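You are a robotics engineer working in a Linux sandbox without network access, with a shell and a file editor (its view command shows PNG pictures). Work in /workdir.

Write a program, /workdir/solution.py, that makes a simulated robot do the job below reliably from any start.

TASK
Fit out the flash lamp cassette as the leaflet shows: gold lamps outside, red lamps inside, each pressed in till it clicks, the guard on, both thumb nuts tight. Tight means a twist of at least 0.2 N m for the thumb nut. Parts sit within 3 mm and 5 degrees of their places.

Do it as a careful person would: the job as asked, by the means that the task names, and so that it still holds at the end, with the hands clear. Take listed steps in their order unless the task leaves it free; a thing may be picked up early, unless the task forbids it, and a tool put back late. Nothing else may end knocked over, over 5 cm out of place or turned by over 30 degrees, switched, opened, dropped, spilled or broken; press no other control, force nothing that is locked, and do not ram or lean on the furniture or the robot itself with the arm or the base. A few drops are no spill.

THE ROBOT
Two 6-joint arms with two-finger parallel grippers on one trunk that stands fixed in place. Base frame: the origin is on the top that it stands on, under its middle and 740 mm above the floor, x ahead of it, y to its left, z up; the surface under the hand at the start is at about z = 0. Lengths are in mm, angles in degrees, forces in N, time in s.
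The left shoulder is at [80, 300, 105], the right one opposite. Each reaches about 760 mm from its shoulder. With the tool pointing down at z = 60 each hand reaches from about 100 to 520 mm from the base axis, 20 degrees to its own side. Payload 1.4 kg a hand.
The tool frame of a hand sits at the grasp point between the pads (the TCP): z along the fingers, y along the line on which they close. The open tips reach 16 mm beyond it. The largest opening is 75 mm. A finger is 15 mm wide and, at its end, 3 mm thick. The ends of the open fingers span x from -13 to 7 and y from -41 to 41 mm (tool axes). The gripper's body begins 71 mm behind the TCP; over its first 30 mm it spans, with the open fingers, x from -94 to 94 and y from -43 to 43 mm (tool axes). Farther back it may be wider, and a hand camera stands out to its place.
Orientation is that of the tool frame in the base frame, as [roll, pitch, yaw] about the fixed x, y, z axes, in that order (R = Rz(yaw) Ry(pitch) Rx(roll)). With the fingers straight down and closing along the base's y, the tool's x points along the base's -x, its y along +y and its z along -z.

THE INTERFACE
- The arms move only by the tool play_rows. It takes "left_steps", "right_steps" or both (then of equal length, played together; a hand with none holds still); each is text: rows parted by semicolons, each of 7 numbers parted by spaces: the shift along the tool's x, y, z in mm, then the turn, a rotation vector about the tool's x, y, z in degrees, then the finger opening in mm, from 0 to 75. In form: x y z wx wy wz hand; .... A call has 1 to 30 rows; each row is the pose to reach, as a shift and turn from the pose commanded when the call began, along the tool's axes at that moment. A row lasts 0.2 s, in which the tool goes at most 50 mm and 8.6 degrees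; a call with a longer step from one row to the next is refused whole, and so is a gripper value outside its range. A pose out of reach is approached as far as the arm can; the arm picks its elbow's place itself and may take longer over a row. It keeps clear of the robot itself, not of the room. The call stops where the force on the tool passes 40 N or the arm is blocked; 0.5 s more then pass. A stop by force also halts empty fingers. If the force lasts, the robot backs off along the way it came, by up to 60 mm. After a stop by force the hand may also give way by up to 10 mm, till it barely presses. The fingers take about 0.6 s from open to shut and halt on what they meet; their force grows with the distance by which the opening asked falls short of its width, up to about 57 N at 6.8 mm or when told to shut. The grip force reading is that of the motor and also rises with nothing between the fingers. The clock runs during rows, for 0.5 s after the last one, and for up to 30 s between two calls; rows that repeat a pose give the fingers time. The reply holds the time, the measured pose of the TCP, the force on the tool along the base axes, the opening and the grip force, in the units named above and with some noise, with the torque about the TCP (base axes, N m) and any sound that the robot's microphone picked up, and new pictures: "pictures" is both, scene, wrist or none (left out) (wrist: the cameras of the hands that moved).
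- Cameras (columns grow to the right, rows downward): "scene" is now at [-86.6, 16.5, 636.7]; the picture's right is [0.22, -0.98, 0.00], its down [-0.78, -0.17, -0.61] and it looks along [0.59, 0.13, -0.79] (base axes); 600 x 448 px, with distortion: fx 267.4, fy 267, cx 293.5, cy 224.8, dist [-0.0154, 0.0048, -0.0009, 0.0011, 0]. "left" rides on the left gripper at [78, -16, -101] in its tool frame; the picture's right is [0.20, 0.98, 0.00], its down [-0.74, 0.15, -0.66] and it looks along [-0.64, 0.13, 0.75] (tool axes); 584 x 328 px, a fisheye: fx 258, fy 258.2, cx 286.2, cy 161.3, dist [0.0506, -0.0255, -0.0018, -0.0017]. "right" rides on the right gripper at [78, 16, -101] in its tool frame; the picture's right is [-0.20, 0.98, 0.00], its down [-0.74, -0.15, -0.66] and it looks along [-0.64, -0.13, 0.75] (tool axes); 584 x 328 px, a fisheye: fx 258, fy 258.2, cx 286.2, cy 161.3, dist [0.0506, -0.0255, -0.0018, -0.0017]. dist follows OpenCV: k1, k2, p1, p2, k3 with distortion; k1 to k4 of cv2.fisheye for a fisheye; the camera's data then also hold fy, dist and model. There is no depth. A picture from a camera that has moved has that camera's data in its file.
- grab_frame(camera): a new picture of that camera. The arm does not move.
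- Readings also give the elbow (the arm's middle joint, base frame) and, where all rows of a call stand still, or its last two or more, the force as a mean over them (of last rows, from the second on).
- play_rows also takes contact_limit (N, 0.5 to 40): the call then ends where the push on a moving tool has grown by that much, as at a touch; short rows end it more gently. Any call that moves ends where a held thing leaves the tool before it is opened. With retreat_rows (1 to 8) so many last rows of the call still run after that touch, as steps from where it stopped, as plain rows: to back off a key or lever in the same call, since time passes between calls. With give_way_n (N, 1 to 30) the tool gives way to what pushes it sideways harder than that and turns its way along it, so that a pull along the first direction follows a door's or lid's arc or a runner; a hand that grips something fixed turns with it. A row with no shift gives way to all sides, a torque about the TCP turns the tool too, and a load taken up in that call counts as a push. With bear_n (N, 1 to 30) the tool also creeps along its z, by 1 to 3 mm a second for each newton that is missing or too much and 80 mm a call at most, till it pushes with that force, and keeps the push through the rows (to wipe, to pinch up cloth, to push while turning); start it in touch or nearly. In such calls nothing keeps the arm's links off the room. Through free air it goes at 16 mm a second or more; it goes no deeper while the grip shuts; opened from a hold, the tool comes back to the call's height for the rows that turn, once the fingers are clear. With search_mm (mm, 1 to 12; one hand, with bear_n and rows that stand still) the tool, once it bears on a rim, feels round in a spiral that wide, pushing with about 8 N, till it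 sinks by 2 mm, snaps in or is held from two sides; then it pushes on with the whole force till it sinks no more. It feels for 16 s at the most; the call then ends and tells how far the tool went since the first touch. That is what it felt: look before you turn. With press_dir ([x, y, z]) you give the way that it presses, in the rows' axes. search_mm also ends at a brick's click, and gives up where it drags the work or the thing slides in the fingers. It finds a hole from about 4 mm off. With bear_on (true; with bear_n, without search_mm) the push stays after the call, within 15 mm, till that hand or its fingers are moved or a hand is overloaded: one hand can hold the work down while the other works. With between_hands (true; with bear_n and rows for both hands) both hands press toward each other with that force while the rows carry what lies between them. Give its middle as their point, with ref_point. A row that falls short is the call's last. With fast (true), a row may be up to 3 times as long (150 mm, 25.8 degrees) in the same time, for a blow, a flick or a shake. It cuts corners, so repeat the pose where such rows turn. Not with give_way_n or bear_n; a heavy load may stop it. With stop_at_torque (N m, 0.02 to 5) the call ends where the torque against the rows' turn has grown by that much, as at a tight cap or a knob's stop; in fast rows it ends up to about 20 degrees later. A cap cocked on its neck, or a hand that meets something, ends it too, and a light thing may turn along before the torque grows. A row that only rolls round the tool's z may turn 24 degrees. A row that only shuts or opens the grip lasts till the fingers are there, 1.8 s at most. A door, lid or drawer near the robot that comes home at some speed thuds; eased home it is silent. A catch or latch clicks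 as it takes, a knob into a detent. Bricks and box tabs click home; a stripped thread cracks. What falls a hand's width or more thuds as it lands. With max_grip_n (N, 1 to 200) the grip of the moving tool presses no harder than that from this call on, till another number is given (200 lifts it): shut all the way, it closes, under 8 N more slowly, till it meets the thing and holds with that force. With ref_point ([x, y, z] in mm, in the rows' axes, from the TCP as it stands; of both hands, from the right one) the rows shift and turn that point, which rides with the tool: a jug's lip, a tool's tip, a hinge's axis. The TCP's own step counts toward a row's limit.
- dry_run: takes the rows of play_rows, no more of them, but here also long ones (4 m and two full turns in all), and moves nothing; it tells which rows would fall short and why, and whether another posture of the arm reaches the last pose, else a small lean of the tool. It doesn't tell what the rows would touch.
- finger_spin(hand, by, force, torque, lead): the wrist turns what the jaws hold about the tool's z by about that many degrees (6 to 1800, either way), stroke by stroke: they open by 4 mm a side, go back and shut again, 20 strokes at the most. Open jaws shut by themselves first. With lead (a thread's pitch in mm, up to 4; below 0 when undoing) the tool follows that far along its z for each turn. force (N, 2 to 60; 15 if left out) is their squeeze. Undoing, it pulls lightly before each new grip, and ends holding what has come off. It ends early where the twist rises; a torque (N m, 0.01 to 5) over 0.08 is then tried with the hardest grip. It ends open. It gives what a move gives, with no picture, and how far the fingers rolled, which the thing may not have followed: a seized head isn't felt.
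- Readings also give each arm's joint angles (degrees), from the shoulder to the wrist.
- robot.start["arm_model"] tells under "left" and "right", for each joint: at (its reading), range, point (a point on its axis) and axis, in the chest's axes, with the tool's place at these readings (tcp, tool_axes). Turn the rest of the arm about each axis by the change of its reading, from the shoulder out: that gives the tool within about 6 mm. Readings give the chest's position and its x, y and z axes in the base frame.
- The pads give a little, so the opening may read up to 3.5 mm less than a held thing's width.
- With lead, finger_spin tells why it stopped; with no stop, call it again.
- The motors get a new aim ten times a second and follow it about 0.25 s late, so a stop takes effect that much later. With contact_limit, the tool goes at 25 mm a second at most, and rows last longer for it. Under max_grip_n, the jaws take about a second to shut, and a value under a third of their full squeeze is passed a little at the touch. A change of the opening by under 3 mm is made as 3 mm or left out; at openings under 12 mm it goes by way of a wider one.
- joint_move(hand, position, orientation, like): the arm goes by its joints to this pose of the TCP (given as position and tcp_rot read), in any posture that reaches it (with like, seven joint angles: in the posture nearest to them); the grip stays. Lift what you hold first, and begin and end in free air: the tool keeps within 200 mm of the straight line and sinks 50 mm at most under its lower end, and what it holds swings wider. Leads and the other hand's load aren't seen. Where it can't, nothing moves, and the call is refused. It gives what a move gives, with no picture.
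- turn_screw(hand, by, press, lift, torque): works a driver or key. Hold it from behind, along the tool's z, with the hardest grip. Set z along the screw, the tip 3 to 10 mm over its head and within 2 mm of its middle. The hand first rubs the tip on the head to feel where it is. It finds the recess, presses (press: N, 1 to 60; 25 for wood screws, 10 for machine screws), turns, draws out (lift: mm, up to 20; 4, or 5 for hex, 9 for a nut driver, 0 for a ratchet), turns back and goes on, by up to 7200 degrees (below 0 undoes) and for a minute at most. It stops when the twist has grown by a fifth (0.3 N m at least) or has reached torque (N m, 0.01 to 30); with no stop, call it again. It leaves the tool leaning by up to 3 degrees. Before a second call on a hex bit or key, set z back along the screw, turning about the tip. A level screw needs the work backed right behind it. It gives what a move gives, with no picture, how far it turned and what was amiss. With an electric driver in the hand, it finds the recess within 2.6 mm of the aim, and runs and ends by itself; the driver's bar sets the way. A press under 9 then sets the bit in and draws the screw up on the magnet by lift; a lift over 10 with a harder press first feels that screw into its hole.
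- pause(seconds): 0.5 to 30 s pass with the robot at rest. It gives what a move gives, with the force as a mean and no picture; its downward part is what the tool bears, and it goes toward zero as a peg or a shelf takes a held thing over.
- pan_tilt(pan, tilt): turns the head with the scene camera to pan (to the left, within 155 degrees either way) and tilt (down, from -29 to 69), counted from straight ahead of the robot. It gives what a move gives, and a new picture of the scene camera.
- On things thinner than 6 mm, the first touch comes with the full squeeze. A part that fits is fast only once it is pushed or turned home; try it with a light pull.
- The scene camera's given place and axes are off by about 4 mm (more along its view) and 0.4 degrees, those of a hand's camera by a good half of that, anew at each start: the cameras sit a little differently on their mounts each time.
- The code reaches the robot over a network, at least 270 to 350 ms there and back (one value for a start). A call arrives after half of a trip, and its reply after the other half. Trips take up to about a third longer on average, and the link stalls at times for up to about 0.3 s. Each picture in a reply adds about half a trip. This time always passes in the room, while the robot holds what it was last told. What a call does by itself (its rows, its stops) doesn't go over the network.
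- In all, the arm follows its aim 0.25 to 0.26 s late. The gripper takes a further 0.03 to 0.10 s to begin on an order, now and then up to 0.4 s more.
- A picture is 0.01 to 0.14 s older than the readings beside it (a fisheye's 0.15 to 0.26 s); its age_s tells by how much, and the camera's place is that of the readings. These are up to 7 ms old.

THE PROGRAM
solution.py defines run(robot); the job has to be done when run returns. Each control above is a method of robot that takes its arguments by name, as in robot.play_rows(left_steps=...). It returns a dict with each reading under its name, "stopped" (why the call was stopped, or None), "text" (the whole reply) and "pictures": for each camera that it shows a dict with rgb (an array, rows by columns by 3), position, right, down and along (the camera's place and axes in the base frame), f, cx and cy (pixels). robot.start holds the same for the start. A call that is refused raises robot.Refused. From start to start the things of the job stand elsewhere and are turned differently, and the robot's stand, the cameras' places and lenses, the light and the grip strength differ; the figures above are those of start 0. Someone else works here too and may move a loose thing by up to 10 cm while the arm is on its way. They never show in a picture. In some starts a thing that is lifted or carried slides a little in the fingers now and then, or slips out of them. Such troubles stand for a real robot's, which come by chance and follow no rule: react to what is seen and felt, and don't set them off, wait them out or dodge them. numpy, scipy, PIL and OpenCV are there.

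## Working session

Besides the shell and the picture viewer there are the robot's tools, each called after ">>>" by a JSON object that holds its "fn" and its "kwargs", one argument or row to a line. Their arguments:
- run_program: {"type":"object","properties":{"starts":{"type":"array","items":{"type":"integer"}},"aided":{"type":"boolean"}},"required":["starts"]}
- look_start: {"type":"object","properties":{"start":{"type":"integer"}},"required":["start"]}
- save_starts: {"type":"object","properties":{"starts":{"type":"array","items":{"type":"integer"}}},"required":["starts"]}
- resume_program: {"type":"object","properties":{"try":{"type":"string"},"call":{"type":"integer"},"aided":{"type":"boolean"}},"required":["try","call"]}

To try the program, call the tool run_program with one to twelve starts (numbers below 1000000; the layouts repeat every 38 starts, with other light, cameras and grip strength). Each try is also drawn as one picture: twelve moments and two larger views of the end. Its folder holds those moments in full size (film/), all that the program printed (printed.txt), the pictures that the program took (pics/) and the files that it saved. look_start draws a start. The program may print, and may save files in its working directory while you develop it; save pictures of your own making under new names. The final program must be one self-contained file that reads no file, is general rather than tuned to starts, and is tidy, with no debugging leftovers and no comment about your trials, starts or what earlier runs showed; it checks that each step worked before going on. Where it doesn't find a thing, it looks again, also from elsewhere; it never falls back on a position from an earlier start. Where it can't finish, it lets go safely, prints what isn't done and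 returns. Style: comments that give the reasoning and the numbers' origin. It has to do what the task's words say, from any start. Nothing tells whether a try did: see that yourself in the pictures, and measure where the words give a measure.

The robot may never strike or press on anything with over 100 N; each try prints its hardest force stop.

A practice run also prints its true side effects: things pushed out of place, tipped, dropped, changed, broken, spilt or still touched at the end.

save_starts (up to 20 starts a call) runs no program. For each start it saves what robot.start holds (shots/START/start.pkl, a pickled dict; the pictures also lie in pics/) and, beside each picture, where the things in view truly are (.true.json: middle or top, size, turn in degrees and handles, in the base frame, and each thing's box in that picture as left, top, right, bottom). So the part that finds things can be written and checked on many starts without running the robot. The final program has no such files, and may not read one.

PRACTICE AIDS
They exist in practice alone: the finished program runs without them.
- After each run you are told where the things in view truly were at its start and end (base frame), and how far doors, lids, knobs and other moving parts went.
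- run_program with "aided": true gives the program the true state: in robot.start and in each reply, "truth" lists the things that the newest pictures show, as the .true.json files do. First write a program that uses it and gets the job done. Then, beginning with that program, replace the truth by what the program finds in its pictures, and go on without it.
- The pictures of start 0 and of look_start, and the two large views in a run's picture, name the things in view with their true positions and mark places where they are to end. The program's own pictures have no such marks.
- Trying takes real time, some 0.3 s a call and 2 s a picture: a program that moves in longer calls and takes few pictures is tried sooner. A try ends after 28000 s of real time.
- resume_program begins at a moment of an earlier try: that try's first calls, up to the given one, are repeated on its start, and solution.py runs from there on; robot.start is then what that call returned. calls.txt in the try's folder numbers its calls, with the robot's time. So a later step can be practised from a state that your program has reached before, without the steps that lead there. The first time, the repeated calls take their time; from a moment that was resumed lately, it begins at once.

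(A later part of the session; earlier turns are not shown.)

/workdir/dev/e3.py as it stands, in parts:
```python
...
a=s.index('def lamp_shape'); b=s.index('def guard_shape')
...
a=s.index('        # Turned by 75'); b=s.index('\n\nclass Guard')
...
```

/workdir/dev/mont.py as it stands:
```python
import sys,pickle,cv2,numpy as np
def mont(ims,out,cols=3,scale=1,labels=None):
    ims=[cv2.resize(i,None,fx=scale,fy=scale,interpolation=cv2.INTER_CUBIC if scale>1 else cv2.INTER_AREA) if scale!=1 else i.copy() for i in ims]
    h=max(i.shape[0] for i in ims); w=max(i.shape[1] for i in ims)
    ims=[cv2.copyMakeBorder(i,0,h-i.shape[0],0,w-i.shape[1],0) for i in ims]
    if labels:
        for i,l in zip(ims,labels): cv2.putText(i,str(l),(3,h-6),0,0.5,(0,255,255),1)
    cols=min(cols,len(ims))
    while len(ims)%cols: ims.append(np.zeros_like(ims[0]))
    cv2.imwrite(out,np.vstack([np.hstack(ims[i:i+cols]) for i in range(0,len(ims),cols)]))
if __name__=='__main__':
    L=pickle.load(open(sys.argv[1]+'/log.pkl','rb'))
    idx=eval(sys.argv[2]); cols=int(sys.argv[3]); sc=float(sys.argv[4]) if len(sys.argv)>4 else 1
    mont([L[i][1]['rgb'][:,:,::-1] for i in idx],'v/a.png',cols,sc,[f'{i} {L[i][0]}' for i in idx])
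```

>>> {"fn": "run_program", "kwargs": {
  "starts": [396,359]
}}

```text
start 396: the program ran to its end; ended at 806 s after 270 calls; force stops 0; side effects: none; picture: runs/050_start396/film.png
truly, at the start (base frame, mm): lamp cassette middle [386.0, 213.0, 27.0], turned -78.0 degrees; lamp guard middle [434.0, 539.0, 10.0], turned 82.0 degrees; quartz lamp middle [325.0, -91.0, 9.0], turned -93.0 degrees; quartz lamp middle [109.0, 7.0, 9.0], turned -89.0 degrees; quartz lamp middle [377.0, -177.0, 9.0], turned -84.0 degrees; quartz lamp middle [550.0, -75.0, 9.0], turned 108.0 degrees; quartz lamp middle [444.0, -114.0, 9.0], turned -87.0 degrees; thumb nut middle [153.0, 303.0, 9.0], turned 58.0 degrees; thumb nut middle [224.0, 45.0, 9.0], turned -101.0 degrees; terminal block middle [666.0, -358.0, 12.0], turned 98.0 degrees; leaflet middle [706.0, 295.0, 133.0], turned -82.0 degrees; terminal block middle [718.0, -350.0, 12.0], turned 91.0 degrees; parts bin middle [719.0, -360.0, 38.0], turned -86.0 degrees; terminal block middle [770.0, -366.0, 12.0], turned 97.0 degrees
truly, at the end (base frame, mm): lamp cassette middle [386.0, 213.0, 27.0], turned -78.0 degrees; lamp guard middle [386.0, 212.0, 50.0], turned 103.0 degrees; quartz lamp middle [460.0, 229.0, 24.0], turned -78.0 degrees; quartz lamp middle [386.0, 213.0, 24.0], turned -78.0 degrees; quartz lamp middle [423.0, 221.0, 24.0], turned -78.0 degrees; quartz lamp middle [349.0, 205.0, 24.0], turned 102.0 degrees; quartz lamp middle [312.0, 197.0, 24.0], turned -77.0 degrees; thumb nut middle [359.0, 335.0, 53.0], turned 96.0 degrees; thumb nut middle [413.0, 91.0, 53.0], turned -44.0 degrees
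The cassette is fitted out.

start 359: the program ran to its end; ended at 967 s after 400 calls; force stops 0; side effects: none; picture: runs/050_start359/film.png
truly, at the start (base frame, mm): lamp cassette middle [259.0, -47.0, 27.0], turned -178.0 degrees; lamp guard middle [418.0, 340.0, 10.0], turned -108.0 degrees; quartz lamp middle [433.0, -305.0, 9.0], turned -86.0 degrees; quartz lamp middle [192.0, -371.0, 9.0], turned 126.0 degrees; quartz lamp middle [321.0, -326.0, 9.0], turned -77.0 degrees; quartz lamp middle [641.0, -254.0, 9.0], turned -113.0 degrees; quartz lamp middle [488.0, -1.0, 9.0], turned -79.0 degrees; thumb nut middle [215.0, 382.0, 9.0], turned 152.0 degrees; thumb nut middle [156.0, 112.0, 9.0], turned 131.0 degrees; leaflet middle [691.0, 118.0, 133.0], turned -86.0 degrees; terminal block middle [666.0, 559.0, 12.0], turned 95.0 degrees; terminal block middle [666.0, -558.0, 12.0], turned 98.0 degrees; terminal block middle [718.0, -550.0, 12.0], turned 91.0 degrees; terminal block middle [719.0, 565.0, 12.0], turned 92.0 degrees; parts bin middle [719.0, 560.0, 38.0], turned -86.0 degrees; parts bin middle [719.0, -560.0, 38.0], turned -86.0 degrees
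truly, at the end (base frame, mm): lamp cassette middle [259.0, -46.0, 27.0], turned -178.0 degrees; lamp guard middle [259.0, -46.0, 50.0], turned -178.0 degrees; quartz lamp middle [261.0, -122.0, 24.0], turned -178.0 degrees; quartz lamp middle [260.0, -84.0, 24.0], turned -178.0 degrees; quartz lamp middle [259.0, -46.0, 24.0], turned 2.0 degrees; quartz lamp middle [258.0, -9.0, 24.0], turned -178.0 degrees; quartz lamp middle [257.0, 29.0, 24.0], turned 2.0 degrees; thumb nut middle [134.0, -50.0, 53.0], turned 88.0 degrees; thumb nut middle [384.0, -43.0, 53.0], turned 64.0 degrees; terminal block middle [666.0, 559.0, 12.0], turned 95.0 degrees
The cassette is fitted out.
```

```bash
cd /workdir; cmp solution.py v/final_047.py && echo "solution.py is final"; grep -c "DEV" solution.py; cat runs/04[789]_*/printed.txt runs/050_*/printed.txt | sort | uniq -c
python3 - <<'E'
import glob,json,cv2,numpy as np,sys
sys.path.insert(0,'dev')
from mont import mont
ims=[]
for d in sorted(glob.glob('runs/04[789]_*')+glob.glob('runs/050_*')):
    f=sorted(glob.glob(d+'/film/*.png'))[-1]; im=cv2.imread(f)
    # the cassette: the red tubes next to blue bars
    b,g,r=[im[...,i].astype(float) for i in range(3)]
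    red=cv2.blur(((r>1.6*g)&(r>50)).astype(np.float32),(41,41)); blue=cv2.blur(((b>1.5*r)&(b>g*1.2)&(b>45)).astype(np.float32),(81,81)); gold=cv2.blur(((r>1.8*b)&(g>1.5*b)&(r>70)).astype(np.float32),(71,71))
    y,x=np.unravel_index((red.clip(max=.05)*blue.clip(max=.05)*gold.clip(max=.02)*cv2.blur((im.min(2)>110).astype(np.float32),(41,41))).argmax(),red.shape)
    c=cv2.getRectSubPix(im,(150,150),(float(x),float(y))); c=cv2.resize((255*(c/255)**.8).astype(np.uint8),None,fx=1.6,fy=1.6,interpolation=cv2.INTER_CUBIC)
    cv2.putText(c,d[-3:],(3,16),0,.55,(0,255,255),2); ims.append(c)
mont(ims,'v/a.png',8,1.0); print(len(ims))
E
```

```text
solution.py is final
0
     38 The cassette is fitted out.
      1 Trying again: the cassette is not where it was.
      2 Trying again: the gold lamp has slipped out of the fingers.
      3 Trying again: the red lamp has slipped out of the fingers.
38
```

View /workdir/v/a.png

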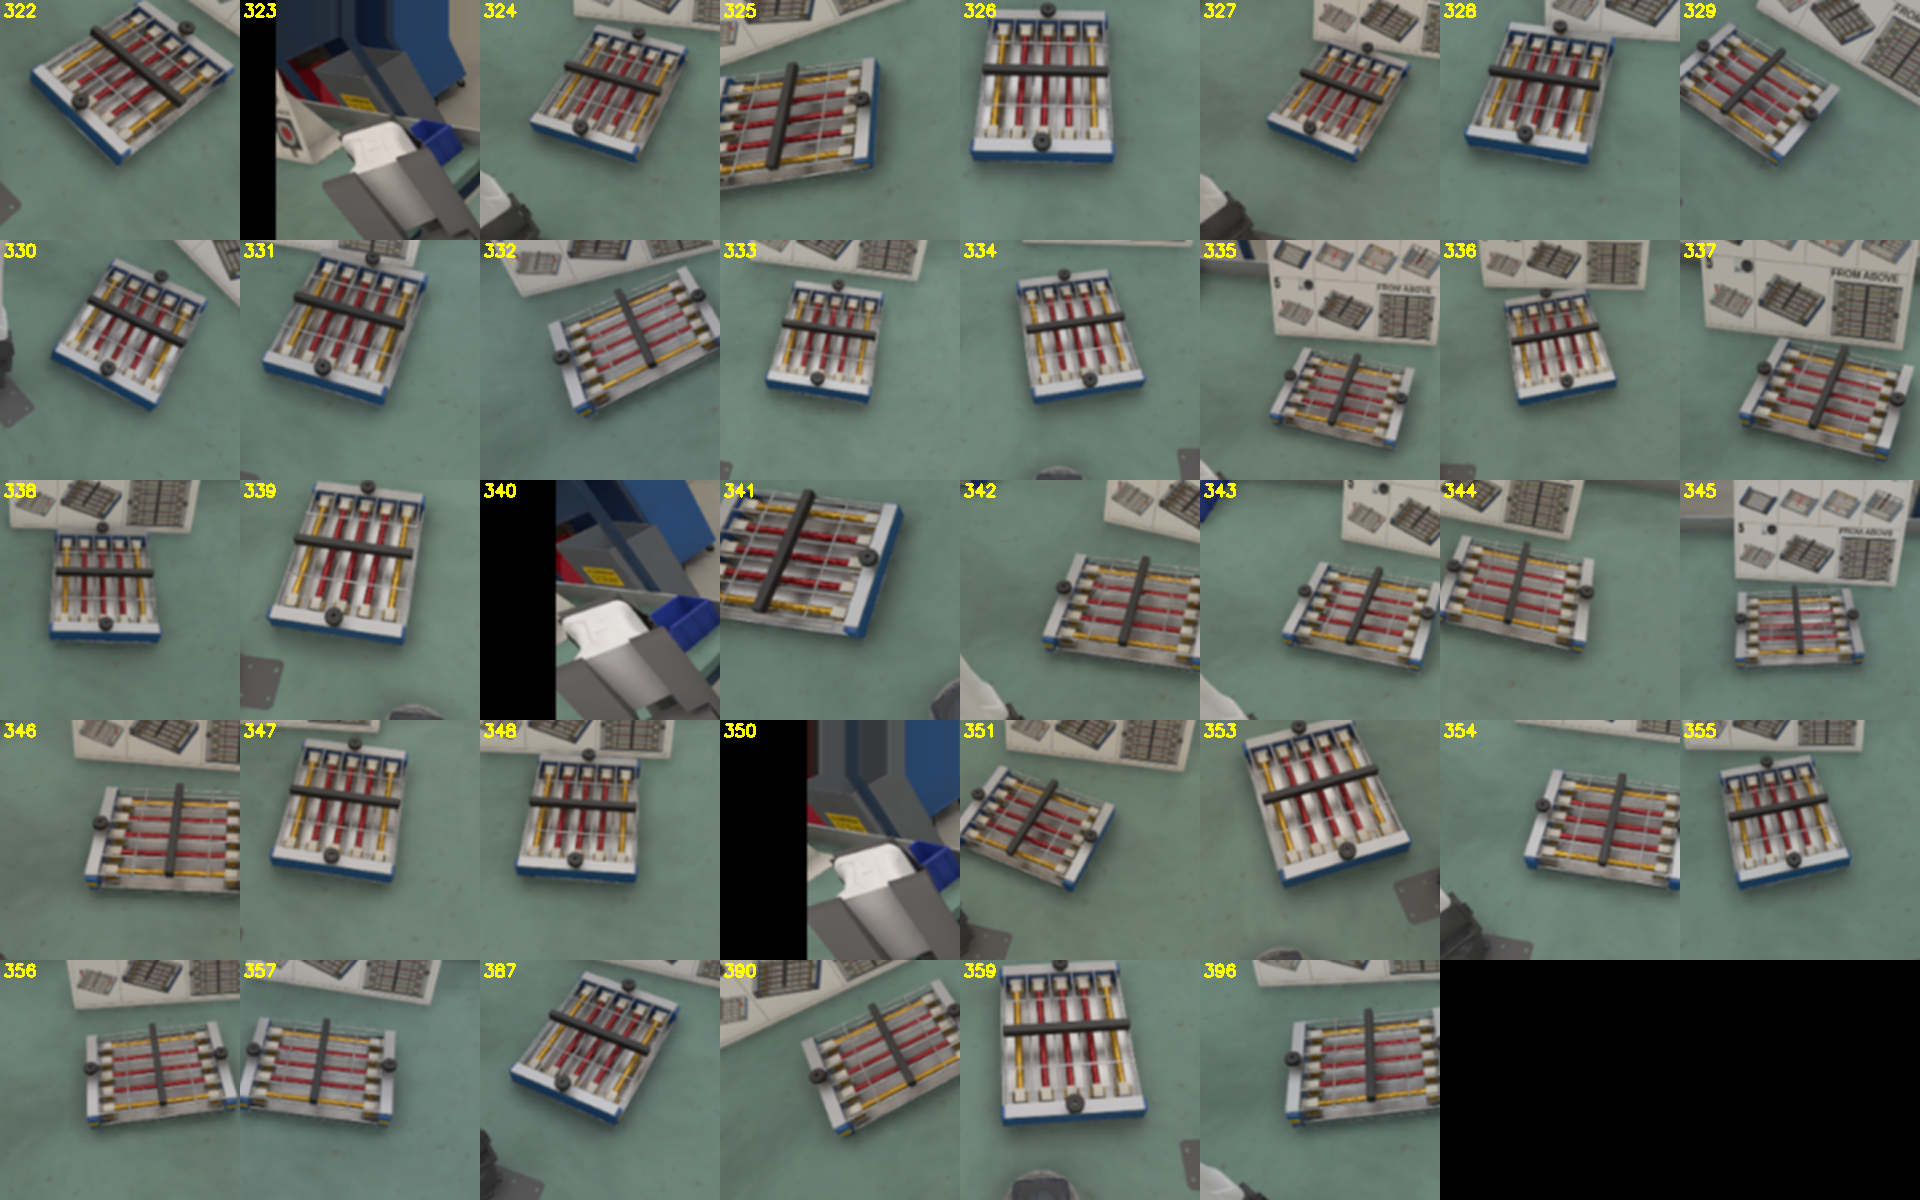

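```bash
cd /workdir && python3 - <<'E'
import glob,cv2,sys
sys.path.insert(0,'dev')
from mont import mont
mont([cv2.imread(sorted(glob.glob('runs/0*_start%d/film/*.png'%s))[-1]) for s in (323,340,350)],'v/a.png',3,1.0)
E
cmp solution.py v/final_047.py && echo final
```

```text
final
```

View /workdir/v/a.png

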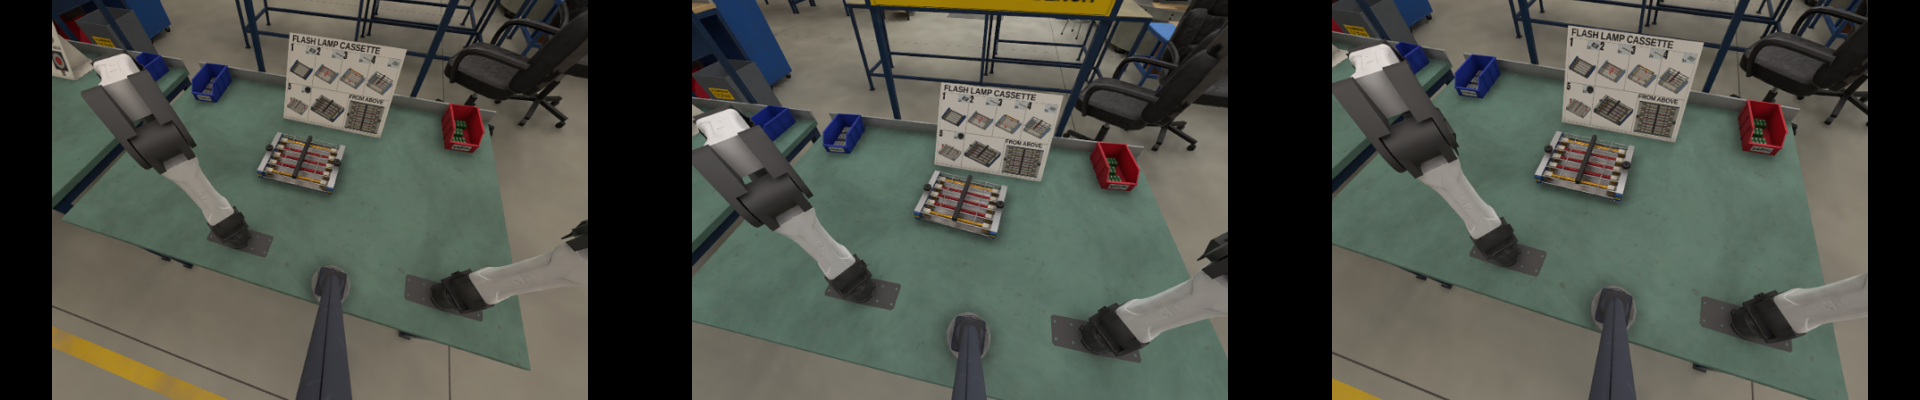

